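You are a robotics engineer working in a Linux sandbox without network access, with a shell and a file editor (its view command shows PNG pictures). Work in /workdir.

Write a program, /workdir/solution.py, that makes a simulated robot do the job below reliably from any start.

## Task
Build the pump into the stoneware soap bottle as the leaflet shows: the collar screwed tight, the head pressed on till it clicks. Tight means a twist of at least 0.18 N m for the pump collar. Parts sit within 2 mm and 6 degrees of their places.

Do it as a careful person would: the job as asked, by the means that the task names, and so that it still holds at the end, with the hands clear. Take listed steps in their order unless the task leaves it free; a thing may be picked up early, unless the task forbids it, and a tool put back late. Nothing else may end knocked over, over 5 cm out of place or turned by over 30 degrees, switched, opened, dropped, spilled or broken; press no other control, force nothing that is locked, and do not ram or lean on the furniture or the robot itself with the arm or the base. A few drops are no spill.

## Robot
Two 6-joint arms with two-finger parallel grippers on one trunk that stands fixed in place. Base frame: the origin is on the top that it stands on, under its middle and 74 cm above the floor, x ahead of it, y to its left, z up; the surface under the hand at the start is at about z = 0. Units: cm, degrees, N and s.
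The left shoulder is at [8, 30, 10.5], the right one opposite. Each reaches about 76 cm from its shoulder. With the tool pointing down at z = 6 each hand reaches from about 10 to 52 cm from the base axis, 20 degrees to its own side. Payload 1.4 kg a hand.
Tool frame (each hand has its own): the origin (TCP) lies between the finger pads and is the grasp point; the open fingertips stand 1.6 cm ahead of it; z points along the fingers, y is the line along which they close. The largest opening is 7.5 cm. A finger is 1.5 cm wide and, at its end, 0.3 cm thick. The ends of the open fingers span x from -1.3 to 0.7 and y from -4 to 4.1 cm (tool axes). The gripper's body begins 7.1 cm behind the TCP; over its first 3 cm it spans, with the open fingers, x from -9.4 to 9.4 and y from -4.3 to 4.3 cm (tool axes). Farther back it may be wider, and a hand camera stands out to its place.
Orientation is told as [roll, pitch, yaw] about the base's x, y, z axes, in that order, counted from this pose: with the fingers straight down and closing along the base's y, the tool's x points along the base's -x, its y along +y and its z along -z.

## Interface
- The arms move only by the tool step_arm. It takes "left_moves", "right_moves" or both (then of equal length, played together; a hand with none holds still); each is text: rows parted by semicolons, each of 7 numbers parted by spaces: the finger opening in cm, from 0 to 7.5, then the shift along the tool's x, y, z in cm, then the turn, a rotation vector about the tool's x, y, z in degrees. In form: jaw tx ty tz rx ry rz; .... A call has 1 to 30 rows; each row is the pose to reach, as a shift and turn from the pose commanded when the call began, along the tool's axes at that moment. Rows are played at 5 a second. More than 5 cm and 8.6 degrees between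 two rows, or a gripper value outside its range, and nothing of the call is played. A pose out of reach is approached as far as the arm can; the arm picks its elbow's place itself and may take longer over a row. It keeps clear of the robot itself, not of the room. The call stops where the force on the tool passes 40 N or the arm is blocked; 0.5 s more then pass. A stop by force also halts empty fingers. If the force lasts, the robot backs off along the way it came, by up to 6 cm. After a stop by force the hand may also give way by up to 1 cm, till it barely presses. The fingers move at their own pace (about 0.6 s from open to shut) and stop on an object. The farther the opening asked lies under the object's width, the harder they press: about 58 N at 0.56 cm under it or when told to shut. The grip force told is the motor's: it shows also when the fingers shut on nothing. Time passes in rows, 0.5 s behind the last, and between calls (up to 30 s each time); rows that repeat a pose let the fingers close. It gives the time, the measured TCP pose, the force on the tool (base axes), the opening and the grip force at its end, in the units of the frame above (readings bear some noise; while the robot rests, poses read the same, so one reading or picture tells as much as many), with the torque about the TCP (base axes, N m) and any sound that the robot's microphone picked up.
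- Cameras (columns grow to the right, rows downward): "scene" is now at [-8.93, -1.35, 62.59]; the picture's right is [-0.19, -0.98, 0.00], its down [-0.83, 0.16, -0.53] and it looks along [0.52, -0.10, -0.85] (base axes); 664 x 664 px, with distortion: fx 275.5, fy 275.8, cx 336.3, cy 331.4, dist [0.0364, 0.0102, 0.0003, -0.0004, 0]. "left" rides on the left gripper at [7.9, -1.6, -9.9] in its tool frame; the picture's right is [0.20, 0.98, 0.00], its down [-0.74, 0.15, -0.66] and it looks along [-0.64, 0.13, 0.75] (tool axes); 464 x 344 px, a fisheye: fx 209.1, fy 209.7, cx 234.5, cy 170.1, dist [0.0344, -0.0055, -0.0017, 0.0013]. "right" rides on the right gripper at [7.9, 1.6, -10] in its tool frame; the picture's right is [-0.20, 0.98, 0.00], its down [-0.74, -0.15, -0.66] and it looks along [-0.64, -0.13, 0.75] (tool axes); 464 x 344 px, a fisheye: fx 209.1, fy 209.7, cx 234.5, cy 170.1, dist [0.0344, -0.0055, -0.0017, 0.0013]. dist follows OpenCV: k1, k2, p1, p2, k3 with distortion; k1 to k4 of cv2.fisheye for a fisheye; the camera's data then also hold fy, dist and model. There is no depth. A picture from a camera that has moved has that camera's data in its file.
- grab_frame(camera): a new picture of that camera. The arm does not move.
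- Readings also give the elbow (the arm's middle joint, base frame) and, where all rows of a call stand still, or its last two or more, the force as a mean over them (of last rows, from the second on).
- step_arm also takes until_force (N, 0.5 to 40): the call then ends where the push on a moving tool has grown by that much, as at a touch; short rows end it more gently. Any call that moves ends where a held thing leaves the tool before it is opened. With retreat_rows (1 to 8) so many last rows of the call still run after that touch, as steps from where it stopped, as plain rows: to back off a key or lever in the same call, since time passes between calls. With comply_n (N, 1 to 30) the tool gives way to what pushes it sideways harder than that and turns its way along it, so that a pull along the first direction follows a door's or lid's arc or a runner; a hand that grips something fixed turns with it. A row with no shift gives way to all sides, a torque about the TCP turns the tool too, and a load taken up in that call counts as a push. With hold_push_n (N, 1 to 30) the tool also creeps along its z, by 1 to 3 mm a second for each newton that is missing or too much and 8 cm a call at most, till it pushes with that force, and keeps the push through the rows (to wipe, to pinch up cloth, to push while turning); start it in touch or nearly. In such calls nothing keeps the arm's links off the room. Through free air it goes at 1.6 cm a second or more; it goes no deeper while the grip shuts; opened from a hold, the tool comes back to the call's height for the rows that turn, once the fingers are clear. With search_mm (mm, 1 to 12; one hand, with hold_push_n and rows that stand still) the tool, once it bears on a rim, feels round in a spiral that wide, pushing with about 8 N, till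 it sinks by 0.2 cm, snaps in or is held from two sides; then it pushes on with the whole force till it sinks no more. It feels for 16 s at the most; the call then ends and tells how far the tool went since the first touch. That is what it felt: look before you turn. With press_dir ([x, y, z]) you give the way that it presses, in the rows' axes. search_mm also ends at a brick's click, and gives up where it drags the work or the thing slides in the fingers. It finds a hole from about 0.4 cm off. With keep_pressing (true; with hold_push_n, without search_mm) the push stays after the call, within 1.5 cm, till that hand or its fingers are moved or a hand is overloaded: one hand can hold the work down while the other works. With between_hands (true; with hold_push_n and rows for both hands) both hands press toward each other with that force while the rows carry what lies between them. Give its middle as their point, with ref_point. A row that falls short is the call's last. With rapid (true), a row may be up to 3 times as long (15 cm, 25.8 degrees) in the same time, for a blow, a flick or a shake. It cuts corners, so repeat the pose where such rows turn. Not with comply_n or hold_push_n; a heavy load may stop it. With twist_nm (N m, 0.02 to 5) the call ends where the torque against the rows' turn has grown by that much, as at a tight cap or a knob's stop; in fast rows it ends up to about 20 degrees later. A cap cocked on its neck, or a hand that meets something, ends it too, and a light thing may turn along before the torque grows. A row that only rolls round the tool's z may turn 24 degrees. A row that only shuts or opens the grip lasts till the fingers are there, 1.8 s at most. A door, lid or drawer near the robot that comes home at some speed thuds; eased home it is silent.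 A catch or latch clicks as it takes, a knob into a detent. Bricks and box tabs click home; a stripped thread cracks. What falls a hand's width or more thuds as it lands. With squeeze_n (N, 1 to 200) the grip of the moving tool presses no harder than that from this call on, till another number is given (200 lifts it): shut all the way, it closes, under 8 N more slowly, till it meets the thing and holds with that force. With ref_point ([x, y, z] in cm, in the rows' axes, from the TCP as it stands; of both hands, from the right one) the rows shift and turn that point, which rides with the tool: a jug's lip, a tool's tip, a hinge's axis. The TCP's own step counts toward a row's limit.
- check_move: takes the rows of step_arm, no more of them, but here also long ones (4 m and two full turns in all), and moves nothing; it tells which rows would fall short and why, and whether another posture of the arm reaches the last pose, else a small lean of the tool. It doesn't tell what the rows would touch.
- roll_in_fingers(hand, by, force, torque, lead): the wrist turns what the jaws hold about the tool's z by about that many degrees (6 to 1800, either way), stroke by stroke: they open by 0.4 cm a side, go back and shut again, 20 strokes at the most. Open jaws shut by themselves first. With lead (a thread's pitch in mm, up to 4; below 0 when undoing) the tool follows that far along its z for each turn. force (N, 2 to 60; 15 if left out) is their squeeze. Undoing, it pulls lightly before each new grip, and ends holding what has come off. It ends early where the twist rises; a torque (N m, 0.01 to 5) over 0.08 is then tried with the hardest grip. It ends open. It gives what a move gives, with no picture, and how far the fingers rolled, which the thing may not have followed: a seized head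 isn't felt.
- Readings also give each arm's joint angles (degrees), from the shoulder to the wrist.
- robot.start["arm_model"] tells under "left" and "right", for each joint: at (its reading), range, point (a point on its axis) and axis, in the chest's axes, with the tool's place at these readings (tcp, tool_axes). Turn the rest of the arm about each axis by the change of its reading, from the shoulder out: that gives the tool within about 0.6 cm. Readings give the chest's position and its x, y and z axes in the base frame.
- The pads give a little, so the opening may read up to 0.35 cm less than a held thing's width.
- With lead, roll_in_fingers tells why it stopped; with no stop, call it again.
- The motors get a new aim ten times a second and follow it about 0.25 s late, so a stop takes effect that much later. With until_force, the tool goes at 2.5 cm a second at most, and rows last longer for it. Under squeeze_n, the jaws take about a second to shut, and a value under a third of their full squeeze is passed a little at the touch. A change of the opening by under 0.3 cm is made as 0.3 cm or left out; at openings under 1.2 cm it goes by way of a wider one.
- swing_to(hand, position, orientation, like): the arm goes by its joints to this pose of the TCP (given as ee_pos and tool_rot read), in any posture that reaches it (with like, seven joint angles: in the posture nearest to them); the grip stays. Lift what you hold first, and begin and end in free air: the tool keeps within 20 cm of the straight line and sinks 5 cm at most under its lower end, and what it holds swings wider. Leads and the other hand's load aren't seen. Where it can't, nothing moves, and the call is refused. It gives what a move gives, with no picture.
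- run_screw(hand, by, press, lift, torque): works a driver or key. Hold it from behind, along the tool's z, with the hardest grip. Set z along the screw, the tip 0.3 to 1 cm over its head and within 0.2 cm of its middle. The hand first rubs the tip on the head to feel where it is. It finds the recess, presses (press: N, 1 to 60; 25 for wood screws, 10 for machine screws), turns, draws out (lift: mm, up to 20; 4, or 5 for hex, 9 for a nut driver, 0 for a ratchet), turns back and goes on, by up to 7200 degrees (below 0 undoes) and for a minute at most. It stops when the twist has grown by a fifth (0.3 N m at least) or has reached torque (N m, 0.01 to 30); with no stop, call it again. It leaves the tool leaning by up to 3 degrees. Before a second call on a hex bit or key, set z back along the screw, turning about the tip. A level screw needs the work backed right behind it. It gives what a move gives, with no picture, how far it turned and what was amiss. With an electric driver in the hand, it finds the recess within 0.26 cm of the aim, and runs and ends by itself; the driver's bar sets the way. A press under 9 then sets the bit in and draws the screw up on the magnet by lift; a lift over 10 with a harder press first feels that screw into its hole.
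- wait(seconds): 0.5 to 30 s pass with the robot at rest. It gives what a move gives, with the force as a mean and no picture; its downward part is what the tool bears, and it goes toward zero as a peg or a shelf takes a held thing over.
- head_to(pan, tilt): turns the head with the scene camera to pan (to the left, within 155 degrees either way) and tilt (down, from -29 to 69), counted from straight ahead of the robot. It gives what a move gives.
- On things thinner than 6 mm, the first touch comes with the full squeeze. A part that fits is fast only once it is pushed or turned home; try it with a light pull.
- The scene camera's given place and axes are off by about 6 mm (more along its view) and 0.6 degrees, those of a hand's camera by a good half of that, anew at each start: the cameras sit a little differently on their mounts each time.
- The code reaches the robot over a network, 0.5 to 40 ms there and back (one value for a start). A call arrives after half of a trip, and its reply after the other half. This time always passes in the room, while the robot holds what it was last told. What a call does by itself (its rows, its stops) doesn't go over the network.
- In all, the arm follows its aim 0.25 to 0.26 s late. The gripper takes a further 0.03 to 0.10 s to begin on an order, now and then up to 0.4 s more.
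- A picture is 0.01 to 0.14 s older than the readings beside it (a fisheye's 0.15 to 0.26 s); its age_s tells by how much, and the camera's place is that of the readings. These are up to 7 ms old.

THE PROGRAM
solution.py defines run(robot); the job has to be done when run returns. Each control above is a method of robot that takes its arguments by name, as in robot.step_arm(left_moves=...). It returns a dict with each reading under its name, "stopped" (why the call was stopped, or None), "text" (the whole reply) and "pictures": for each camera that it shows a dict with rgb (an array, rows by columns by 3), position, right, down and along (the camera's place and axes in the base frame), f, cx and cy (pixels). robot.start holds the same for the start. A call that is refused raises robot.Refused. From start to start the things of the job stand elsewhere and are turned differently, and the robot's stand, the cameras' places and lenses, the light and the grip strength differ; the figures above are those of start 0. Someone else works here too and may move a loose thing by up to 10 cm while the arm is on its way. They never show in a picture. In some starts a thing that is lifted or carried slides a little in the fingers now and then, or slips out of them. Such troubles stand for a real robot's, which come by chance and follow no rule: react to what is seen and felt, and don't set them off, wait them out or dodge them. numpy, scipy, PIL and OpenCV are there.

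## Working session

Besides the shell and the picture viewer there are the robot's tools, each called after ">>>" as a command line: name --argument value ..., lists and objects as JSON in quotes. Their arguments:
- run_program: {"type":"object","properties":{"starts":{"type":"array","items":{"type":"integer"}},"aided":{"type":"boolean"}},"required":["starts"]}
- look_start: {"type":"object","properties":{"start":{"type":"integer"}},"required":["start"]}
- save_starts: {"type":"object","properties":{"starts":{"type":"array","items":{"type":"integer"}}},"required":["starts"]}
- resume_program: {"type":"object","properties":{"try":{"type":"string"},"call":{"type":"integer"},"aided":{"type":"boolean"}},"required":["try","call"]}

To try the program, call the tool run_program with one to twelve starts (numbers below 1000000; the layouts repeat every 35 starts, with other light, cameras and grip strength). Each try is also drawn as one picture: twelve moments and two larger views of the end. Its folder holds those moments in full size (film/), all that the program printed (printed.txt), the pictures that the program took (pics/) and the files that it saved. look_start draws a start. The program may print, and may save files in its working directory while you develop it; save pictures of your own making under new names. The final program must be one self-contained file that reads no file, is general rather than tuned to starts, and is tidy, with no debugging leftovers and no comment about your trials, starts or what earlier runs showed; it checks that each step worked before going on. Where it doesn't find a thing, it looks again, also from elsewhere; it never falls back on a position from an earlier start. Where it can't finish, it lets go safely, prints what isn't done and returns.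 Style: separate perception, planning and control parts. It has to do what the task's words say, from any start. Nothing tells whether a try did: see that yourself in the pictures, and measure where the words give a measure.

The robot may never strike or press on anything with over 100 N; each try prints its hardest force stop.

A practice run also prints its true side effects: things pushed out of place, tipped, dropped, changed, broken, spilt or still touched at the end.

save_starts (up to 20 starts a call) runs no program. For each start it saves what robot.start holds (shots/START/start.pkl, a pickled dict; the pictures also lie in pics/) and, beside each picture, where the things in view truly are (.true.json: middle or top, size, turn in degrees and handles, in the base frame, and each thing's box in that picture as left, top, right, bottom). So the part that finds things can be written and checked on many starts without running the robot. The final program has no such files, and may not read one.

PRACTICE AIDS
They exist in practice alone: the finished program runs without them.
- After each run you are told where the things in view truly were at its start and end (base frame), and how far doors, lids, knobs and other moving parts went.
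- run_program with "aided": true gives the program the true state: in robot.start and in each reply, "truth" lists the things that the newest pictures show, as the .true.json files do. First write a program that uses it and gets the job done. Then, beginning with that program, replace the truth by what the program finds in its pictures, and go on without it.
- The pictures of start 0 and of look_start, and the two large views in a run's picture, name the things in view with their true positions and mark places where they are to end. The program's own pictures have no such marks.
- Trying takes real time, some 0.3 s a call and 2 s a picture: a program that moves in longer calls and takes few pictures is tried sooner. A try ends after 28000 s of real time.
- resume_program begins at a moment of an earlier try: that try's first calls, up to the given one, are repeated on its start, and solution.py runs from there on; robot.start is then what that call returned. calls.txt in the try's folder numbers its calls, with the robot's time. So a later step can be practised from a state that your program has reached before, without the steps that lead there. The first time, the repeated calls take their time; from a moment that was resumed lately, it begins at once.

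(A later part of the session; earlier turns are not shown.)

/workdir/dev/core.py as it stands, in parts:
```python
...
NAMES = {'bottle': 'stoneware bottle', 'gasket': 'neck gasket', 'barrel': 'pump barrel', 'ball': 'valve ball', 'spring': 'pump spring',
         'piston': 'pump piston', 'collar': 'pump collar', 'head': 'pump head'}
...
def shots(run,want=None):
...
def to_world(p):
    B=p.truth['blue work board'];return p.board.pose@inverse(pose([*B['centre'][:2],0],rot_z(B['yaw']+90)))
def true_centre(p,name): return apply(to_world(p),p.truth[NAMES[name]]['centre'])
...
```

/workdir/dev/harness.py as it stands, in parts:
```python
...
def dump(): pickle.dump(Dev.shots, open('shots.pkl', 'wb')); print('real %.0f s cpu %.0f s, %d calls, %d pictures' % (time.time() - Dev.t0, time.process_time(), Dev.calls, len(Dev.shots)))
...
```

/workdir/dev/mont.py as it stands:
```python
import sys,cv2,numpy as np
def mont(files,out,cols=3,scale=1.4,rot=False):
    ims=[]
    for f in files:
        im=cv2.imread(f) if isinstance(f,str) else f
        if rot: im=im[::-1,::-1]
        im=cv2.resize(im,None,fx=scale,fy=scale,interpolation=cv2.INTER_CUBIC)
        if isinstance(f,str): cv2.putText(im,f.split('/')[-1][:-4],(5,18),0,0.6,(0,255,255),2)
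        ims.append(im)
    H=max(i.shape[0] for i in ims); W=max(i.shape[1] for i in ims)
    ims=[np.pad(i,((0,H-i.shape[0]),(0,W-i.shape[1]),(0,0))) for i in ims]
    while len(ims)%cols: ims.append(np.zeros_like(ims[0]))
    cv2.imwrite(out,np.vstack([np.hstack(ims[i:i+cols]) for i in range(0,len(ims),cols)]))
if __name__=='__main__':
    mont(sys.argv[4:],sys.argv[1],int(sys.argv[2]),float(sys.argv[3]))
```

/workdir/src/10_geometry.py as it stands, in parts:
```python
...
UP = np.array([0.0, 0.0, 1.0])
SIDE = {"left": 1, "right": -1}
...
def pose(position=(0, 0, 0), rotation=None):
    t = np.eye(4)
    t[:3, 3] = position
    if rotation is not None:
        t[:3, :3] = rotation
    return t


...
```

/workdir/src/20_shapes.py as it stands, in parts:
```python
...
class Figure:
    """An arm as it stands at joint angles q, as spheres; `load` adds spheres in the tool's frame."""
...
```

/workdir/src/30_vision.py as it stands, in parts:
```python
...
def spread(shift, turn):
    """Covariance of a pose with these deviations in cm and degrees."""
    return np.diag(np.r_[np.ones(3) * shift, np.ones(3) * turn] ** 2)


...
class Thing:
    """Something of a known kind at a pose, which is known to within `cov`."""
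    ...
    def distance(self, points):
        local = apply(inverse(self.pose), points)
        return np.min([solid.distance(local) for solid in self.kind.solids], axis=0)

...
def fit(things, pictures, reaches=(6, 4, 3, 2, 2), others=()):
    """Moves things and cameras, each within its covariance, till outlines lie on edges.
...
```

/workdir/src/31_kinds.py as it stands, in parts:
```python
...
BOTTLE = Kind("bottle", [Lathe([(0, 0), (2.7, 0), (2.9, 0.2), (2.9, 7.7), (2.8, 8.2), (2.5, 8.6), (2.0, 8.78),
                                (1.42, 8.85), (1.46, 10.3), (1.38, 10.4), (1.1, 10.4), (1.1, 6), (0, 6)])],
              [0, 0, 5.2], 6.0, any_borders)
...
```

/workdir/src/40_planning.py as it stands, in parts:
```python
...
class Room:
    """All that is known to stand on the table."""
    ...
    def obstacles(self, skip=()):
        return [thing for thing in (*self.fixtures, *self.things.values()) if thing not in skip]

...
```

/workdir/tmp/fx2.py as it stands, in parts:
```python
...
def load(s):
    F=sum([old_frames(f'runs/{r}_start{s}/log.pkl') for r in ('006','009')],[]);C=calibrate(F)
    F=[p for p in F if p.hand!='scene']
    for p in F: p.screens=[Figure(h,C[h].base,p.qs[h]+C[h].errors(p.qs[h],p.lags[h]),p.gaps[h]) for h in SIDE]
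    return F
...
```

```bash
cd /workdir; cat src/40_planning.py src/42_survey.py src/50_control.py
```

```text
# ======================================================================================
# PLANNING 1: what is in the way, routes round it, and places to look from
# ======================================================================================


class Room:
    """All that is known to stand on the table."""

    FLOOR_ALLOWANCE = 0.3  # the fingers may come this much nearer to what things rest on

    def __init__(self, board):
        self.board = board
        self.fixtures = [Thing(kind, board.pose @ pose([*at, BOARD_TOP]), spread(0, 0)) for kind, at in FIXTURES]
        self.things = {}
        self.leaflet = board.pose @ pose([17.5, 0, 0], rot_y(25))

    def obstacles(self, skip=()):
        return [thing for thing in (*self.fixtures, *self.things.values()) if thing not in skip]

    def floor(self, points):
        """Height of the board or the table under these points."""
        return BOARD_TOP * (np.abs(apply(inverse(self.board.pose), points)[..., :2]) < BOARD_HALF).all(-1)

    def clearance(self, spheres, skip=()):
        centres, radii = spheres[:, :3], spheres[:, 3]
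        gaps = np.minimum(centres[:, 2], self.board.distance(centres)) + self.FLOOR_ALLOWANCE
        gaps = np.minimum(gaps, -apply(inverse(self.leaflet), centres)[:, 0])
        gaps = np.minimum(gaps, np.hypot(centres[:, 0], centres[:, 1]) - 5.5)
        gaps = np.minimum(gaps, np.maximum(47 - np.abs(centres[:, 1]), centres[:, 2] - 28))
        foot = np.hypot(centres[:, 0] - 6, np.abs(centres[:, 1]) - 30)
        gaps = np.minimum(gaps, np.maximum(foot - 7.5, centres[:, 2] - 15))
        least = (gaps - radii).min()
        for thing in self.obstacles(skip):
            middle = apply(thing.pose, thing.kind.middle)
            near = np.linalg.norm(centres - middle, axis=1) - radii - thing.kind.radius < min(least, 4)
            if near.any():
                least = min(least, (thing.distance(centres[near]) - radii[near]).min())
        return min(least, 4)


def spheres_apart(a, b):
    return (cdist(a[:, :3], b[:, :3]) - a[:, 3:] - b[:, 3]).min()


class Planner:
    """Finds postures and routes. Joint angles here are true ones, not readings."""

    def __init__(self, room, arms):
        self.room, self.arms = room, arms
        self.random = np.random.default_rng(0)

    def margin(self, hand, q):
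        """Degrees to the nearest end of a joint's range."""
        return -99.0 if q is None else joint_margin(q - self.arms[hand].calibration.values[12:18])

    def joints(self, hand, tool, margin=2.0):
        q = backward(hand, inverse(self.arms[hand].calibration.base) @ tool)
        return q if self.margin(hand, q) >= margin else None

    def clearance(self, hand, q, gap=None, skip=(), alone=False):
        """The least distance of an arm from anything; alone leaves the other arm out."""
        arm = self.arms[hand]
        figure = arm.figure(q, gap)
        least = min(self.room.clearance(figure.spheres, skip),
                    spheres_apart(figure.spheres[:-len(figure.links)], figure.upper_arm[:-1]))
        if alone or least < 0:
            return least
        other = self.arms[OTHER[hand]].standing
        return min(least, spheres_apart(figure.spheres, np.vstack([other.spheres, other.upper_arm])) - 0.8)

    def _open_way(self, hand, start, end, need):
        count = int(np.abs(end - start) @ [45, 45, 40, 26, 19, 12] * RAD / 2.2) + 2
        shares = np.linspace(0, 1, count + 1)[1:-1]
        return all(self.clearance(hand, start + share * (end - start)) >= need
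                   for share in self.random.permutation(shares))

    def route(self, hand, goal, need=1.5):
        """Joint angles to pass on the way to goal, or None."""
        start = self.arms[hand].angles
        need = min(need, 0.8 * self.clearance(hand, start) - 0.05, 0.8 * self.clearance(hand, goal))
        if self._open_way(hand, start, goal, need):
            return [goal]
        trees = [[start]], [[goal]]
        for attempt in range(400):
            via = start + (goal - start) * self.random.uniform() + [0, -8, -8, 0, 0, 0] \
                + self.random.normal(size=6) * min(25, 5 + attempt / 6)
            if self.margin(hand, via) < 3 or self.clearance(hand, via) < max(need, 1):
                continue
            ways = []
            for tree in trees:
                near = [tree[0], *sorted(tree[1:], key=lambda way: np.abs(way[-1] - via).sum())[:2]]
                way = next((way + [via] for way in near if self._open_way(hand, way[-1], via, need)), None)
                if way:
                    tree.append(way)
                    ways.append(way)
            if len(ways) == 2:
                return ways[0][1:] + ways[1][-2::-1]
        return None

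    def _posture_looking(self, hand, eye, target):
        """A random posture with the camera at eye and the target in the free part of its picture."""
        mount = self.arms[hand].calibration.mount
        ray = mount[:3, :3] @ rot_y(self.random.uniform(-28, 28)) @ rot_x(self.random.uniform(8, 28)) @ UP
        sight = unit(target - eye)
        turn = rot(sight * self.random.uniform(-180, 180)) @ rot_between(ray, sight)
        return self.joints(hand, pose(eye - turn @ mount[:3, 3], turn), 4)

    def lookouts(self, hand, target, distances, elevations, need=1.5, count=25, tries=1500):
        """Up to count postures, each with its camera's place, that look at a target."""
        found = []
        for _ in range(tries):
            way = rot_z(self.random.uniform(-180, 180)) @ rot_y(-self.random.uniform(*elevations))
            eye = target + way[:, 0] * self.random.uniform(*distances)
            q = self._posture_looking(hand, eye, target)
            if q is not None and self.clearance(hand, q) >= need:
                found.append((q, eye))
                if len(found) == count:
                    break
        return found

    def rest(self, hand):
        return self.joints(hand, pose([27, 31 * SIDE[hand], 19], tool_axes(-12 * SIDE[hand], 22)), -10)


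def survey_postures(planner, hand, count):
    """Postures from which a hand's camera shows its side of the table from several directions."""
    room, arm = planner.room, planner.arms[hand]
    grid = np.stack(np.meshgrid(np.arange(-22, 18, 3.0), SIDE[hand] * np.arange(-8, 29, 3.0), [1.5]), -1)
    spots = apply(room.board.pose, grid.reshape(-1, 3))
    options = []
    for _ in range(10):
        for spot in planner.random.permutation(spots)[:14]:
            for q, eye in planner.lookouts(hand, spot, (19, 28), (45, 85), need=3.5, count=1, tries=25):
                figure = arm.figure(q, 1.0)
                if figure.tool[2, 3] < 9:
                    continue
                rays = (spots - eye) @ (figure.tool @ arm.calibration.mount)[:3, :3]
                seen = (np.abs(unit(rays)[:, 1]) < 0.66) & (unit(rays)[:, 2] > 0.55) & ~figure.hides(eye, spots)
                for thing in room.obstacles():
                    seen &= ~thing.hides(eye, spots + UP)
                options.append((q, seen * np.minimum(1, (eye[2] * 24 / (rays ** 2).sum(1))), unit(eye - spots)))
        if len(options) > 70:
            break
    chosen, covered = [], np.zeros(len(spots))

    def gain(option):
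        novelty = np.min([np.ones(len(spots))] + [np.maximum(np.linalg.norm(option[2] - old[2], axis=1) / 0.5,
                                                             old[1] == 0) for old in chosen], axis=0)
        return option[1] * novelty

    while options and len(chosen) < count:
        best = options.pop(int(np.argmax([gain(option) @ np.exp(-covered) for option in options])))
        covered += gain(best)
        chosen.append(best)
    order = [arm.angles]
    while chosen:
        order.append(chosen.pop(int(np.argmin([np.abs(option[0] - order[-1]).max() for option in chosen])))[0])
    return order[1:]


# ======================================================================================
# CONTROL: moving soft arms with sticky joints to where they are wanted
# ======================================================================================


class Trouble(Exception):
    """A step did not work."""


class Arm:
    """One arm. It keeps count of the pose commanded, since the robot's rows are relative to it."""

    FRICTION = np.array([0.45, 0.7, 0.9, 0.88, 0.72, 0.6])  # degrees by which a moving joint trails
    JERK = np.array([0.11, 0.14, 0.16, 0.14, 0.15, 0.17])  # scatter of a small step, degrees

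    def __init__(self, link, hand):
        self.link, self.hand = link, hand
        self.calibration = Calibration(hand)
        self.friction = self.FRICTION.copy()
        self.command, self.jaw = None, 7.5
        self.counted = False
        self.held, self.grasp = None, None

    def note(self, reply):
        turn = reply[self.hand + "_tool_rot"]
        axes = rot_z(turn[2]) @ rot_y(turn[1]) @ rot_x(turn[0]) @ TOOL_DOWN
        self.reading = backward(self.hand, pose(reply[self.hand + "_ee_pos"], axes))
        self.gap = reply[self.hand + "_finger_gap"]
        self.force = np.array(reply[self.hand + "_contact_force"])
        self.moment = np.array(reply[self.hand + "_moment"])
        if self.command is None:
            self.command, self.counted = self.reading, False
        self.update()

    def update(self):
        self.lag = self.command - self.reading
        self.angles = self.reading + self.calibration.errors(self.reading, self.lag)
        self.standing = self.figure(self.angles)
        self.tool = self.standing.tool
        if self.held is not None:
            self.held.pose = self.tool @ self.grasp

    def figure(self, q, gap=None):
        load = None
        if self.held is not None:
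            load = self.held.kind.spheres.copy()
            load[:, :3] = apply(self.grasp, load[:, :3])
        return Figure(self.hand, self.calibration.base, q, self.gap if gap is None else gap, load)

    def recount(self):
        """In free air: gives the arm an absolute command, so that the count is right again."""
        tool = forward(self.hand, self.reading)
        turn = Rotation.from_matrix(tool[:3, :3] @ TOOL_DOWN).as_euler("xyz", degrees=True)
        self.command, self.counted = self.reading, True
        if self.link.call("swing_to", hand=self.hand, position=tool[:3, 3].tolist(), orientation=turn.tolist()) is None:
            self.counted = False

    def play(self, commands, **options):
        """Plays joint commands as rows; tells whether all of them were played."""
        rows = []
        for command in commands:
            last = rows[-1] if rows else self.command
            step = difference(forward(self.hand, command), forward(self.hand, last))
            count = int(max(np.linalg.norm(step[:3]) / 3.6, np.linalg.norm(step[3:]) / 7.2)) + 1
            rows += list(np.linspace(last, command, count + 1)[1:])
        for first in range(0, len(rows), 30):
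            back = inverse(forward(self.hand, self.command))
            steps = [back @ forward(self.hand, row) for row in rows[first:first + 30]]
            text = ";".join(" ".join(f"{v:.4f}" for v in (self.jaw, *t[:3, 3], *rotvec(t))) for t in steps)
            before, self.command = self.command, rows[first:first + 30][-1]
            reply = self.link.call("step_arm", **{self.hand + "_moves": text}, **options)
            if reply is None:
                self.command = before
                self.update()
                return False
            if reply["stopped"] or "out of reach" in reply["text"]:
                self.command = None
                self.note(reply)
                return False
        return True

    def _command_for(self, angles, lag):
        reading = angles - self.calibration.errors(angles - self.calibration.values[12:18], lag)
        return np.clip(reading + lag, JOINT_LOW, JOINT_HIGH)

    def follow(self, path, pace=2.5, hold=1, **options):
        """Moves through joint angles, pace cm a row, each joint led by as much as it trails."""
        commands, last, lag, start = [], self.angles, self.lag, self.reading
        for angles in path:
            count = int(np.abs(angles - last) @ [40, 40, 35, 22, 17, 9] * RAD / 1.5 / pace) + 1
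            for point in np.linspace(last, angles, count + 1)[1:]:
                lag = np.clip(lag + 6 * (angles - last) / count, -self.friction, self.friction)
                commands.append(self._command_for(point, lag))
            last = angles
        done = self.play(commands + commands[-1:] * hold, **options)
        if done:
            steady = (np.abs(self.reading - start) > 3) & (np.abs(lag) == self.friction)
            self.friction += 0.08 * steady * np.clip(self.lag * np.sign(lag) - self.friction, -0.4, 0.4)
        return done

    def line(self, target, pace=0.8, **options):
        """Moves the tool along a straight line."""
        start, back = self.tool, inverse(self.calibration.base)
        way = difference(target, start)
        count = int(max(np.linalg.norm(way[:3]) / 0.5, np.linalg.norm(way[3:]) / 4) / max(1, pace / 0.5)) + 1
        path = [backward(self.hand, back @ moved(start, way * k / count)) for k in range(1, count + 1)]
        return all(q is not None for q in path) and self.follow(path, pace=max(pace, 1.5), **options)

    def nudge(self, twist, point, weights):
        """One small step that moves a point of the tool by twist. Every joint that breaks loose
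        adds scatter, so it uses the set of joints that is expected to leave the least error."""
        points, axes, _ = chain(self.hand, self.angles)
        base = self.calibration.base
        rates = weights[:, None] * twists_about(axes @ base[:3, :3].T, apply(base, points), point)
        wanted = weights * twist
        scatter = self.JERK ** 2 * (rates ** 2).sum(0)
        best = np.inf, None
        for choice in range(1, 64):
            used = choice >> np.arange(6) & 1
            part = rates * used
            step = np.linalg.solve(part.T @ part + 1e-4 * np.eye(6), part.T @ wanted)
            cost = ((part @ step - wanted) ** 2).sum() + scatter @ used + 1e-4 * step @ step
            if cost < best[0]:
                best = cost, step
        step = best[1]
        way = np.sign(step)
        loaded = np.where(self.lag * way > 0.55 * self.friction, self.lag, 0.85 * self.friction * way)
        lag = np.where(way == 0, np.clip(self.lag, -0.5 * self.friction, 0.5 * self.friction), loaded)
        return self.play([self._command_for(self.angles + step, lag)] * 3)

    def settle(self, target, point, within, tries=8, turn_weight=0.04):
        """Nudges the tool till a point (in the tool's frame) is within cm of where target has it."""
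        weights = np.r_[np.min(within) / (within * np.ones(3)), [turn_weight] * 3]
        for attempt in range(tries + 1):
            twist = np.r_[apply(target, point) - apply(self.tool, point), difference(target, self.tool)[3:]]
            if np.linalg.norm(twist[:3] / within) < 1 and np.linalg.norm(twist[3:]) < 2:
                return True
            if attempt == tries or not self.nudge(twist, apply(self.tool, point), weights):
                return False

    def fingers(self, opening, squeeze=None, rows=2):
        self.jaw = float(np.clip(opening, 0, 7.5))
        return self.play([self.command] * rows, **({} if squeeze is None else {"squeeze_n": squeeze}))


class Link:
    """The connection to the robot; it passes each reply's readings on to the arms."""

    def __init__(self, robot):
        self.robot = robot
        self.arms = {hand: Arm(self, hand) for hand in SIDE}
        self.heard = ""
        for arm in self.arms.values():
            arm.note(robot.start)

    def call(self, name, **arguments):
        """The reply, or None if the robot refused."""
        try:
            reply = getattr(self.robot, name)(**arguments)
        except self.robot.Refused:
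            return None
        if "left_ee_pos" in reply:
            self.heard += reply["text"]
            for arm in self.arms.values():
                arm.note(reply)
        return reply
```

```bash
cd /workdir; cat dev/build.sh dev/harness.py dev/s1.py dev/core.py
```

```text
#!/bin/sh
cd /workdir && cat src/*.py "$@" > solution.py && python3 -m py_compile solution.py


import pickle, time, traceback
np.set_printoptions(precision=2, suppress=True, linewidth=200)
NAMES = {'bottle': 'stoneware bottle', 'gasket': 'neck gasket', 'barrel': 'pump barrel', 'ball': 'valve ball', 'spring': 'pump spring',
         'piston': 'pump piston', 'collar': 'pump collar', 'head': 'pump head'}
KINDS = {k.name: k for k in (BOTTLE, GASKET, BARREL, BALL, SPRING, PISTON, COLLAR, HEAD)}
class Dev:
    truth = {}; shots = []; calls = 0; tag = None; t0 = time.time(); time = 0
_call = Link.call
def call(self, name, **kw):
    r = _call(self, name, **kw)
    if r is None: print('REFUSED', name, {k: v for k, v in kw.items() if 'moves' not in k}); return r
    Dev.calls += 1; Dev.time = r.get('time_s', Dev.time)
    for t in r.get('truth', []): Dev.truth[t['name']] = t
    odd = [l for l in r['text'].split('\n') if not l.startswith(('time_s', 'left', 'right', 'chest', 'head pan')) or 'reach' in l]
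    if name != 'grab_frame' and (r['stopped'] or odd): print('  [%d] NOTE' % Dev.calls, name, r['stopped'], odd)
    return r
Link.call = call
_develop = Eyes.develop
def develop(self, camera, data):
    p = _develop(self, camera, data)
    p.index = len(Dev.shots)
    Dev.shots.append(dict(camera=camera, data={k: v for k, v in data.items() if k != 'rgb'}, png=cv2.imencode('.png', data['rgb'][..., ::-1])[1], pose=p.pose, cov=p.cov, tag=Dev.tag, call=Dev.calls,
        arms={h: dict(base=a.calibration.base, angles=a.angles, gap=a.gap, reading=a.reading, lag=a.lag, mount=a.calibration.mount, held=a.held and a.held.kind.name, grasp=a.grasp) for h, a in self.arms.items()},
        truth=dict(Dev.truth), board=self.room.board.pose, things={n: t.pose for n, t in self.room.things.items()}, support=self.room.board.support * self.room.board.points))
    return p
Eyes.develop = develop
def dump(): pickle.dump(Dev.shots, open('shots.pkl', 'wb')); print('real %.0f s cpu %.0f s, %d calls, %d pictures' % (time.time() - Dev.t0, time.process_time(), Dev.calls, len(Dev.shots)))
def to_world(room):
    B = Dev.truth['blue work board']
    return room.board.pose @ inverse(pose([*B['centre'][:2], 0], rot_z(B['yaw'] + 90)))
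def true_centre(room, name): return apply(to_world(room), Dev.truth[NAMES[name]]['centre'])
def travel(planner, arm, q, **kw):
    if not arm.counted: arm.recount()
    way = planner.route(arm.hand, q)
    if way is None: print('no route'); return False
    return arm.follow(way, pace=3.5, hold=2)
def run(robot):
  for t in robot.start.get('truth', []): Dev.truth[t['name']] = t
  try:
    link = Link(robot); eyes = Eyes(link); arms = link.arms
    scene = Picture(robot.start['pictures']['scene']); scene.screens = [a.standing for a in arms.values()]
    board = eyes.find_board(scene); room = eyes.room = Room(board); planner = Planner(room, arms)
    print('board', board.position, heading(board.pose[:, 0]), board.support, Dev.truth['blue work board'])
    room.things['bottle'] = Thing(BOTTLE, pose(true_centre(room, 'bottle') - 5.2 * UP))
    for n, k in KINDS.items():
        if n not in ('bottle', 'gasket', 'ball') and NAMES[n] in Dev.truth:
            r = k.radius
            room.things[n] = Thing(Kind(n, [tube([0,0,-2.2], [0,0,2.2], r)], [0,0,0], r + 1, any_borders, opaque=False), pose(true_centre(room, n)))
    Dev.tag = 'start'
    eyes.develop('scene', robot.start['pictures']['scene'])
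    for h in SIDE: eyes.learn_fingers(eyes.develop(h, robot.start['pictures'][h]))
    for h, a in arms.items():
        a.recount(); a.follow([planner.rest(h)], hold=2)
    Dev.tag = 'rest'
    for h, a in arms.items():
        eyes.learn_fingers(eyes.look(h)); a.fingers(1.4); eyes.learn_fingers(eyes.look(h))
    eyes.look('scene')
    for h, a in arms.items():
        Dev.tag = 'survey'; t = time.time()
        Q = survey_postures(planner, h, 8); print(h, 'planned', len(Q), time.time() - t)
        for q in Q:
            if travel(planner, a, q):
                e = a.calibration.camera(a.reading, a.lag)[0]; p = eyes.look(h); print(h, a.angles - q, difference(p.pose, e), board.points, '%.2f' % board.support)
        for n in ('barrel', 'head', 'spring', 'collar', 'piston'):
            if NAMES[n] not in Dev.truth: continue
            c = true_centre(room, n)
            if (c[1] > 0) != (h == 'left'): continue
            eyes_ = []
            for el in ((60, 85), (25, 50)) + (((10, 25), (10, 30)) if n == 'barrel' else ()):
                L = planner.lookouts(h, c, (10, 17), el, count=12)
                if not L: print('no view', n, el); continue
                q, eye = max(L, key=lambda o: min([1.2] + [np.linalg.norm(unit(o[1] - c) - unit(e - c)) for e in eyes_]) - np.linalg.norm(o[1] - c) / 15)
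                Dev.tag = n
                if travel(planner, a, q): eyes.look(h); eyes_.append(eye)
        travel(planner, a, planner.rest(h)); print(a.friction, a.calibration.values)
  finally: dump()
import glob,pickle,sys,time,os
for f in sorted(glob.glob('/workdir/src/*.py')): exec(compile(open(f).read(),f,'exec'))
np.set_printoptions(precision=2,suppress=True,linewidth=200)
sys.path.insert(0,'/workdir/dev')
from mont import mont
from scipy.spatial.transform import Rotation as _Rot
def old_frames(path):
    L=pickle.load(open(path,'rb'));out=[];T={}
    for n,kw,d in L:
        for t in d.get('truth',[]): T[t['name']]=t
        if n=='grab_frame':
            h=kw['camera'];p=Picture(d['pictures'][h]);p.hand=h;p.truth=dict(T);p.tag=d.get('tag');s=d['state']
            p.qs={a:backward(a,pose(s[a+'_ee_pos'],_Rot.from_euler('xyz',s[a+'_tool_rot'],degrees=True).as_matrix()@TOOL_DOWN)) for a in SIDE}
            p.lags={a:backward(a,pose(*d['cmd'][a]))-p.qs[a] for a in SIDE};p.gaps={a:s[a+'_finger_gap'] for a in SIDE}
            out.append(p)
    return out
def true_board(T):
    B=T['blue work board'];return Thing(BOARD,pose([*B['centre'][:2],0],rot_z(B['yaw']+90)),spread(0,0))
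def dots(im,uv,s,col=(0,255,0),r=10):
    for u in uv:
        if np.abs(u).max()<5000: cv2.circle(im,tuple(np.round(((u+.5)*s-.5)*16).astype(int)),r,col,-1,cv2.LINE_AA,4)
def big(p,s,gamma=1.): return cv2.resize((255*(p.rgb[...,::-1]/255)**gamma).astype(np.uint8),None,fx=s,fy=s,interpolation=cv2.INTER_CUBIC)
def rect(p,tgt,half,px=400,up=(0,0,1.),plane=None,gamma=1.):
    d=unit(np.array(tgt)-p.eye)
    if plane is None: r=unit(np.cross(d,up));u=np.cross(r,d)
    else: r,u=map(np.array,plane)
    s=(np.arange(px)+.5)/px*2-1
    uv=p.project(tgt+half*(s[None,:,None]*r-s[:,None,None]*u)).astype(np.float32)
    im=cv2.remap((255*(p.rgb[...,::-1]/255)**gamma).astype(np.uint8),uv[...,0],uv[...,1],cv2.INTER_CUBIC)
    n=np.cross(r,u)
    def to(X):
        v=X-p.eye;Y=p.eye+v*(((tgt-p.eye)@n)/(v@n))[:,None]-tgt
        return (np.stack([Y@r,-Y@u],1)/half+1)/2*px-.5
    return im,to
NAMES = {'bottle': 'stoneware bottle', 'gasket': 'neck gasket', 'barrel': 'pump barrel', 'ball': 'valve ball', 'spring': 'pump spring',
         'piston': 'pump piston', 'collar': 'pump collar', 'head': 'pump head'}
KINDS = {k.name: k for k in (BOTTLE, GASKET, BARREL, BALL, SPRING, PISTON, COLLAR, HEAD)}
def rundir(r):
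    return r if '/' in str(r) else sorted(glob.glob('/workdir/runs/%s*'%r))[-1]
def shots(run,want=None):
    out=[]
    for i,s in enumerate(pickle.load(open(rundir(run)+'/shots.pkl','rb'))):
        if want and not want(i,s): continue
        d=dict(s['data'],rgb=cv2.imdecode(s['png'],1)[...,::-1]);p=Picture(d);p.raw=d;p.given=p.pose;p.pose,p.cov=s['pose'],s['cov'];p.s=s;p.camera=s['camera'];p.tag=s['tag'];p.index=i
        p.screens=[Figure(h,a['base'],a['angles'],a['gap']) for h,a in s['arms'].items()]
        if p.camera!='scene': p.tool=p.pose@inverse(s['arms'][p.camera]['mount'])
        p.board=Thing(BOARD,s['board'],spread(0,0));p.truth=s['truth'];out.append(p)
    return out
def to_world(p):
    B=p.truth['blue work board'];return p.board.pose@inverse(pose([*B['centre'][:2],0],rot_z(B['yaw']+90)))
def true_centre(p,name): return apply(to_world(p),p.truth[NAMES[name]]['centre'])
def edges_drawn(p,things,s=2,reach=2,gamma=.9):
    im=big(p,s,gamma)
    for t in things:
        X,N=t.outline(p,[o for o in things if o is not t and o.kind.opaque]);off,cl=find_edges(p,t.kind,X,N,reach);uv=p.project(X);ok=(abs(off)<.9)&(cl>.3)
        dots(im,uv[ok],s,(0,255,0),16);dots(im,uv[~ok&(cl>.3)],s,(0,0,255),16);dots(im,uv[cl<=.3],s,(0,255,255),12)
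    return im
def label(im,t): cv2.putText(im,str(t),(4,16),0,.55,(0,0,0),4);return cv2.putText(im,str(t),(4,16),0,.55,(0,255,255),1)
class FakeLink:
    def __init__(s):
        s.arms={h:Arm(s,h) for h in SIDE}
def replay(P,verbose=False):
    L=FakeLink();E=Eyes(L);E.room=Room(P[0].board);out=[];err={h:[] for h in SIDE}
    if 'bottle' in P[0].s['things']: E.room.things['bottle']=Thing(BOTTLE,P[0].s['things']['bottle'])
    for p in P:
        for h,a in L.arms.items():
            d=p.s['arms'][h];a.reading=d['reading'];a.command=d['reading']+d['lag'];a.gap=d['gap'];a.update()
        if p.camera!='scene': a=L.arms[p.camera];e,cov=a.calibration.camera(a.reading,a.lag)
        q=E.develop(p.camera,p.raw);q.s=p.s;q.tag=p.tag;q.index=p.index;q.board=p.board;q.truth=p.truth;q.raw=p.raw;out.append(q)
        if p.camera!='scene':
            if p.tag in('start','rest'):E.learn_fingers(q)
            d=difference(q.pose,e);err[p.camera].append(d)
            if verbose: print(p.index,p.camera,p.tag,d,np.sqrt(np.diag(cov)),E.room.board.points,'%.2f'%E.room.board.support)
    return out,L,err
```

```bash
cd /workdir; ls runs/013_start2 runs/013_start2/film; cat runs/013_start2/printed.txt | cut -c1-220; head -c 3000 runs/013_start2/calls.txt
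```

```text
runs/013_start2:
calls.txt
film
film.png
pics
printed.txt
shots.pkl
solution.py

runs/013_start2/film:
00_0s.png
01_11s.png
02_19s.png
03_40s.png
04_59s.png
05_71s.png
06_86s.png
07_107s.png
08_130s.png
09_158s.png
10_180s.png
11_194s.png
board [33.73 -2.75  0.  ] -0.1327295979856012 0.9387755102040817 {'name': 'blue work board', 'centre': [33.0, -3.0, 2.4], 'size': [40.0, 28.0, 4.8], 'yaw': -90.0, 'tilt': 0, 'foot_top_z': [0.0, 4.8]}
left planned 8 1.2310502529144287
left [-0.27 -0.61  0.59 -1.33 -0.21 -0.53] [-0.15 -0.13 -0.19 -0.36  0.34  0.21] 157 0.97
left [ 0.21 -0.15  0.13  0.35 -0.15  0.06] [-0.04  0.06  0.02 -0.25  0.21  0.04] 119 0.91
left [ 0.03 -0.17 -0.05 -0.23  0.34 -0.36] [-0.07 -0.06 -0.04 -0.04 -0.03  0.11] 91 0.97
left [-0.5  -0.41  0.38 -0.    0.18 -0.22] [-0.08 -0.07  0.02  0.02  0.    0.04] 0 0.00
left [ 0.09  0.28 -0.08  0.09  0.   -0.1 ] [-0.04 -0.08  0.05 -0.09 -0.02 -0.03] 110 0.97
left [ 0.26  0.09  0.17  0.34 -0.01  0.05] [-0.09 -0.14  0.01 -0.1   0.04 -0.19] 91 0.85
left [-0.04  0.34 -0.12  0.41  0.03 -0.31] [-0.07 -0.1   0.04 -0.13 -0.13 -0.04] 79 0.77
left [-0.29  0.4   0.14  0.01 -0.28 -0.46] [-0.05 -0.03 -0.01  0.31  0.05  0.03] 84 0.77
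[0.43 0.77 0.83 0.84 0.71 0.7 ] [-0.89  0.77 -0.28 -0.06 -0.23 -0.43  0.22  0.2  -0.1  -0.11 -0.32  0.07 -0.19 -0.4  -0.86 -3.71  0.69 -0.2   0.    0.03  0.05  0.2   0.15  0.2   0.17  0.14  0.09  0.08  0.2   0.19]
right planned 8 1.0933599472045898
right [ 0.81  0.2   0.5  -0.64  1.6   1.11] [-0.26 -0.17 -0.83  0.58  1.6  -0.25] 112 0.92
right [ 0.04 -0.09 -0.2   0.18  0.19  0.68] [-0.14  0.17 -0.13  0.01 -0.53  0.18] 102 0.97
right [ 0.11 -0.24 -0.01  0.16 -0.09 -0.34] [-0.21  0.07 -0.09  0.17 -0.64  0.12] 126 0.91
right [ 0.17  0.08  0.47  0.08 -0.1  -0.14] [-0.15  0.01  0.02  0.15  0.    0.12] 103 0.91
right [-0.41 -1.14 -0.28  3.35  0.9  -0.94] [-0.06 -0.    0.06  0.14 -0.1   0.02] 65 0.94
right [ 0.34  0.24  0.57 -0.03 -0.03  0.05] [-0.1   0.04 -0.1  -0.22 -0.18  0.03] 107 0.96
right [-0.11 -0.62  0.26  0.15 -0.38  0.1 ] [-0.02  0.04  0.11  0.12 -0.12 -0.11] 74 0.96
right [ 0.13 -0.49  0.06  0.53 -0.46 -0.24] [-0.16  0.17 -0.1  -0.06 -0.12  0.1 ] 97 0.97
[0.41 0.79 0.88 0.78 0.75 0.71] [-1.21 -0.04 -0.09 -0.51 -0.68 -0.29 -0.22  0.26 -0.01  0.13 -0.15  0.22 -0.13 -0.05 -0.09 -4.66  0.93  5.45  0.    0.03 -0.01  0.18  0.21  0.2   0.16  0.15  0.1   0.12  0.24  0.29]
real 152 s cpu 10 s, 76 calls, 36 pictures
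1 1.1 s swing_to
2 5.4 s step_arm
3 6.2 s swing_to
4 10.5 s step_arm
5 10.6 s grab_frame
6 12.0 s step_arm
7 12.1 s grab_frame
8 12.2 s grab_frame
9 13.6 s step_arm
10 13.7 s grab_frame
11 13.8 s grab_frame
12 18.9 s step_arm
13 19.0 s grab_frame
14 22.6 s step_arm
15 22.7 s grab_frame
16 28.1 s step_arm
17 28.2 s grab_frame
18 31.8 s step_arm
19 31.9 s grab_frame
20 34.9 s step_arm
21 34.9 s grab_frame
22 40.4 s step_arm
23 40.4 s grab_frame
24 47.0 s step_arm
25 48.2 s step_arm
26 48.2 s grab_frame
27 51.6 s step_arm
28 51.7 s grab_frame
29 58.9 s step_arm
30 64.0 s step_arm
31 64.1 s grab_frame
32 70.9 s step_arm
33 72.4 s step_arm
34 72.5 s grab_frame
35 79.3 s step_arm
36 80.4 s step_arm
37 80.5 s grab_frame
38 85.7 s step_arm
39 85.7 s grab_frame
40 90.2 s step_arm
41 90.3 s grab_frame
42 97.2 s step_arm
43 99.4 s step_arm
44 99.4 s grab_frame
45 106.7 s step_arm
46 111.7 s step_arm
47 111.7 s grab_frame
48 118.5 s step_arm
49 118.5 s grab_frame
50 123.3 s step_arm
51 130.0 s step_arm
52 130.0 s grab_frame
53 134.1 s step_arm
54 134.1 s grab_frame
55 138.8 s step_arm
56 138.8 s grab_frame
57 145.3 s step_arm
58 145.3 s grab_frame
59 148.2 s step_arm
60 148.2 s grab_frame
61 151.0 s step_arm
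62 151.1 s grab_frame
63 157.7 s step_arm
64 157.7 s grab_frame
65 161.8 s step_arm
66 161.8 s grab_frame
67 166.9 s step_arm
68 167.0 s grab_frame
69 173.9 s step_arm
70 173.9 s grab_frame
71 179.8 s step_arm
72 179.9 s grab_frame
73 186.6 s step_arm
74 188.1 s step_arm
75 188.2 s grab_frame
76 194.2 s step_arm
```

View /workdir/runs/013_start2/film.png

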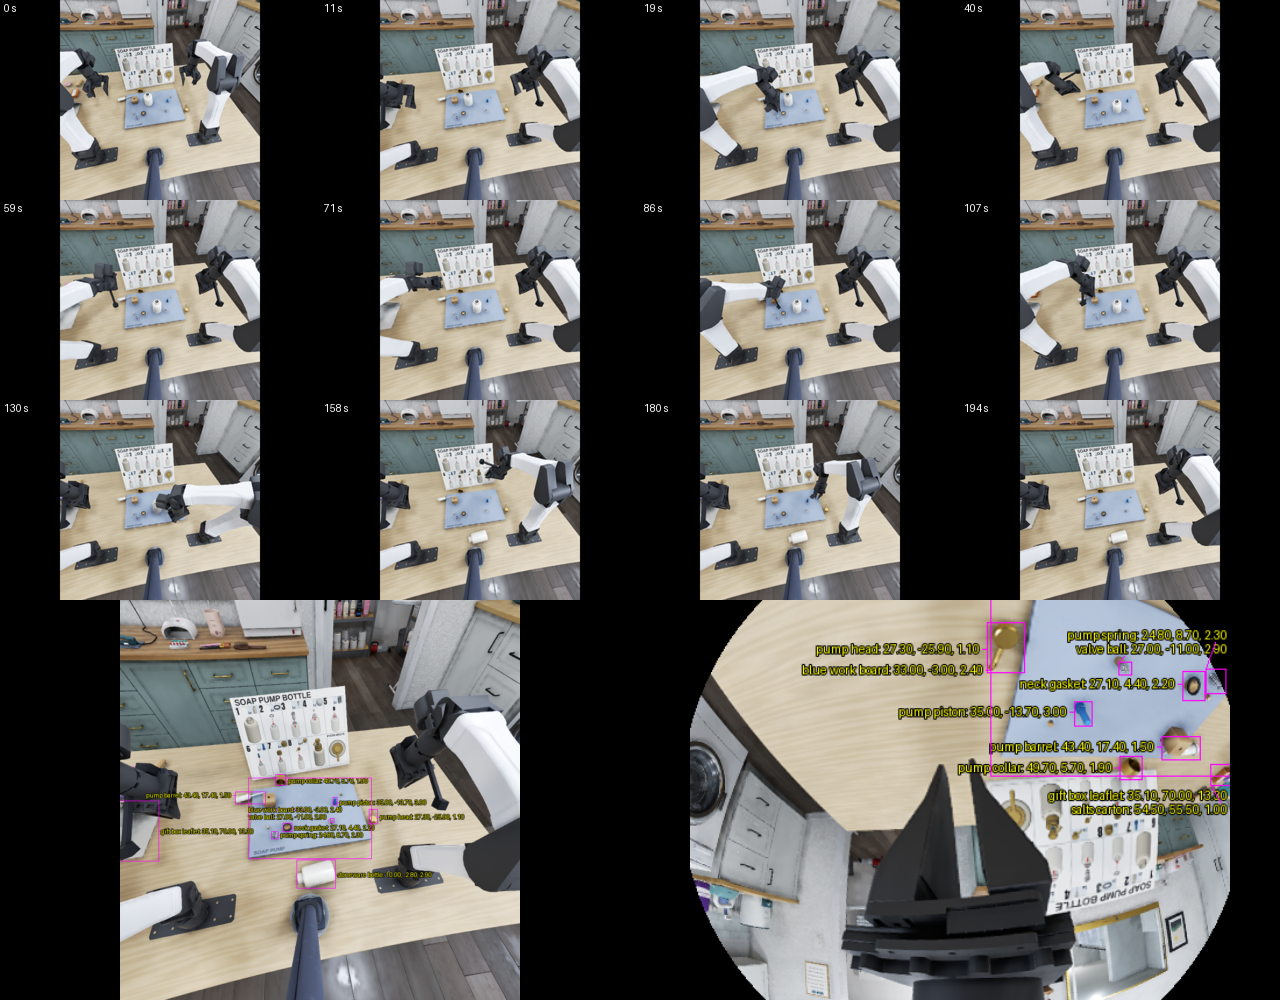

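```bash
cd /workdir; cat > tmp/b1.py <<'E'
import sys; sys.path.insert(0,'/workdir/dev')
from core import *
for r in ['013_start2','013_start21','013_start3','013_start15','013_start19','013_start33','012_start0']:
    S=pickle.load(open('runs/%s/shots.pkl'%r,'rb'));last={}
    print(r)
    for i,s in enumerate(S):
        for n,m in NAMES.items():
            t=s['truth'].get(m)
            if t is None: continue
            c=np.array(t['centre'])
            if n in last and np.abs(c-last[n]).max()>0.25:
                B=Thing(BOTTLE,s['things']['bottle'])
                d={h:[round((B.distance(f.spheres[:,:3])-f.spheres[:,3]).min(),1) for f in [Figure(h,S[k]['arms'][h]['base'],S[k]['arms'][h]['angles'],S[k]['arms'][h]['gap']) for k in range(max(0,i-3),i+1)]] for h in SIDE}
                print('  ',i,s['call'],s['camera'],s['tag'],n,last[n],'->',c,t['tilt'],d)
            last[n]=c
E
python3 tmp/b1.py
```

```text
013_start2
   11 19 left survey bottle [35.9  0.1  6.4] -> [29.2 -5.2  6.4] 0 {'left': [np.float64(5.4), np.float64(19.3), np.float64(4.1), np.float64(3.4)], 'right': [np.float64(30.0), np.float64(30.0), np.float64(30.0), np.float64(30.0)]}
   28 60 right survey bottle [29.2 -5.2  6.4] -> [29.4 -4.7  6.7] 6 {'left': [np.float64(29.2), np.float64(29.2), np.float64(29.2), np.float64(29.2)], 'right': [np.float64(6.5), np.float64(21.1), np.float64(17.6), np.float64(7.2)]}
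   29 62 right survey bottle [29.4 -4.7  6.7] -> [ 8.6 -3.   2.9] 90 {'left': [np.float64(29.2), np.float64(29.2), np.float64(29.2), np.float64(29.2)], 'right': [np.float64(21.1), np.float64(17.6), np.float64(7.2), np.float64(7.5)]}
   29 62 right survey gasket [27.5  4.5  2.3] -> [27.1  4.4  2.2] 23 {'left': [np.float64(29.2), np.float64(29.2), np.float64(29.2), np.float64(29.2)], 'right': [np.float64(21.1), np.float64(17.6), np.float64(7.2), np.float64(7.5)]}
   30 64 right survey bottle [ 8.6 -3.   2.9] -> [10.  -2.8  2.9] 90 {'left': [np.float64(29.2), np.float64(29.2), np.float64(29.2), np.float64(29.2)], 'right': [np.float64(17.6), np.float64(7.2), np.float64(7.5), np.float64(16.1)]}
013_start21
   17 32 left piston bottle [35.8 -5.2  6.4] -> [41.6 -3.   6.6] 3 {'left': [np.float64(18.7), np.float64(6.1), np.float64(2.4), np.float64(5.2)], 'right': [np.float64(25.5), np.float64(25.5), np.float64(25.5), np.float64(25.5)]}
   18 35 right survey bottle [41.6 -3.   6.6] -> [42.1 -3.1  6.4] 0 {'left': [np.float64(6.1), np.float64(2.4), np.float64(5.2), np.float64(34.1)], 'right': [np.float64(25.5), np.float64(25.5), np.float64(25.5), np.float64(9.9)]}
   27 54 right barrel bottle [42.1 -3.1  6.4] -> [44.1 -4.8  7.1] 26 {'left': [np.float64(34.3), np.float64(34.3), np.float64(34.4), np.float64(34.5)], 'right': [np.float64(7.2), np.float64(15.2), np.float64(3.1), np.float64(7.0)]}
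   28 56 right barrel bottle [44.1 -4.8  7.1] -> [44.9 -2.8  6.9] 15 {'left': [np.float64(34.3), np.float64(34.4), np.float64(34.5), np.float64(34.5)], 'right': [np.float64(15.2), np.float64(3.1), np.float64(7.0), np.float64(0.9)]}
   28 56 right barrel spring [45.3  0.1  2.3] -> [47.   0.6  0.7] 90 {'left': [np.float64(34.3), np.float64(34.4), np.float64(34.5), np.float64(34.5)], 'right': [np.float64(15.2), np.float64(3.1), np.float64(7.0), np.float64(0.9)]}
   29 58 right barrel bottle [44.9 -2.8  6.9] -> [45.8 -2.   6.5] 3 {'left': [np.float64(34.4), np.float64(34.5), np.float64(34.5), np.float64(34.5)], 'right': [np.float64(3.1), np.float64(7.0), np.float64(0.9), np.float64(4.3)]}
013_start3
013_start15
013_start19
013_start33
012_start0
```

```bash
cd /workdir; cat > tmp/c1.py <<'E'
import sys; sys.path.insert(0,'/workdir/dev')
from core import *
out={}
for r in ['013_start2','013_start21','013_start3','013_start15','013_start19','013_start33','012_start0']:
    P=shots(r);rows=[]
    for p in P:
        room=Room(p.board)
        if 'stoneware bottle' in p.truth:
            t=p.truth['stoneware bottle']
            if t['tilt']<10: room.things['b']=Thing(BOTTLE,pose(true_centre(p,'bottle')-5.2*UP))
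        start=p.pose
        for k in range(2):
            p.cov=spread(1,2);e=p.pose;fit([p.board],[p],(5,3,2,2) if k==0 else (2,2),room.obstacles());p.board.cov=spread(0,0)
        I=np.linalg.inv(p.cov)-np.linalg.inv(spread(1,2))
        a=p.s['arms'].get(p.camera,{})
        rows.append(dict(cam=p.camera,tag=p.tag,pose=p.pose,I=I,q=a.get('reading'),lag=a.get('lag'),n=p.board.points,sup=p.board.support,given=p.given,W=to_world(p),index=p.index))
    out[r]=rows
    print(r,[(x['n'],round(x['sup'],2)) for x in rows if x['sup']<.75])
pickle.dump(out,open('tmp/c1.pkl','wb'))
E
python3 tmp/c1.py; cat tmp/t1.py | head -50
```

```text
013_start2 [(41, np.float64(0.61)), (40, np.float64(0.51)), (111, np.float64(0.74)), (116, np.float64(0.69)), (98, np.float64(0.72)), (103, np.float64(0.75)), (129, np.float64(0.63)), (73, np.float64(0.64)), (99, np.float64(0.51)), (122, np.float64(0.66)), (111, np.float64(0.56)), (37, np.float64(0.18)), (34, np.float64(0.59)), (67, np.float64(0.64)), (108, np.float64(0.44)), (33, np.float64(0.67))]
013_start21 [(41, np.float64(0.61)), (40, np.float64(0.51)), (111, np.float64(0.74)), (116, np.float64(0.69)), (98, np.float64(0.72)), (103, np.float64(0.75)), (129, np.float64(0.63)), (73, np.float64(0.64)), (99, np.float64(0.51)), (122, np.float64(0.66)), (111, np.float64(0.56)), (37, np.float64(0.18)), (34, np.float64(0.59)), (67, np.float64(0.64)), (108, np.float64(0.44)), (33, np.float64(0.67))]
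013_start3 [(19, np.float64(0.05)), (17, np.float64(0.05)), (86, np.float64(0.62)), (85, np.float64(0.64)), (123, np.float64(0.66)), (7, np.float64(0.7)), (146, np.float64(0.64)), (42, np.float64(0.56)), (57, np.float64(0.63)), (110, np.float64(0.73)), (77, np.float64(0.72)), (24, np.float64(0.56))]
013_start15 [(23, np.float64(0.04)), (101, np.float64(0.68)), (101, np.float64(0.71)), (70, np.float64(0.62)), (69, np.float64(0.61)), (49, np.float64(0.48)), (110, np.float64(0.63)), (73, np.float64(0.74)), (69, np.float64(0.5)), (54, np.float64(0.58)), (48, np.float64(0.61)), (166, np.float64(0.54))]
013_start19 [(22, np.float64(0.48)), (90, np.float64(0.69)), (90, np.float64(0.68)), (126, np.float64(0.7)), (52, np.float64(0.73)), (41, np.float64(0.61)), (81, np.float64(0.54)), (116, np.float64(0.69)), (11, np.float64(0.0)), (83, np.float64(0.7)), (60, np.float64(0.27)), (29, np.float64(0.44))]
013_start33 [(19, np.float64(0.05)), (17, np.float64(0.05)), (86, np.float64(0.62)), (85, np.float64(0.64)), (123, np.float64(0.66)), (7, np.float64(0.7)), (146, np.float64(0.64)), (42, np.float64(0.56)), (57, np.float64(0.63)), (110, np.float64(0.73)), (77, np.float64(0.72)), (24, np.float64(0.56))]
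012_start0 [(59, np.float64(0.55)), (23, np.float64(0.19)), (91, np.float64(0.48)), (138, np.float64(0.64)), (34, np.float64(0.62)), (30, np.float64(0.42))]
import sys; sys.path.insert(0,'dev')
from core import *
def calibrate(F,verbose=False):
    board=true_board(F[0].truth);C={h:Calibration(h) for h in SIDE};E=[]
    for p in F:
        if p.hand=='scene': continue
        h=p.hand;c=C[h];p.pose,p.cov=e,cov=c.camera(p.qs[h],p.lags[h])
        unc=np.sqrt(np.trace(cov[3:,3:])+np.trace(cov[:3,:3])*4)*3.6
        fit([board],[p],(30,15,8,4,2,2) if unc>5 else (8,4,2,2) if unc>2 else (3,2))
        board.cov=spread(0,0)
        d=difference(p.pose,e)
        if verbose: print(h,'%.1f'%unc,board.points,'%.2f'%board.support,d)
        if board.support*board.points>20: c.learn_board(p.qs[h],p.lags[h],p,e,cov)
        if len(c.sightings)>12:E.append(d)
    if E: print(1.48*np.median(np.abs(E),0))
    return C
if __name__=='__main__':
  for s in(12,25,31):
    t=time.time();F=old_frames(f'runs/006_start{s}/log.pkl');C=calibrate(F,s==0)
    for h in SIDE: print(C[h].values,len(C[h].sightings))
    print(time.time()-t)
```

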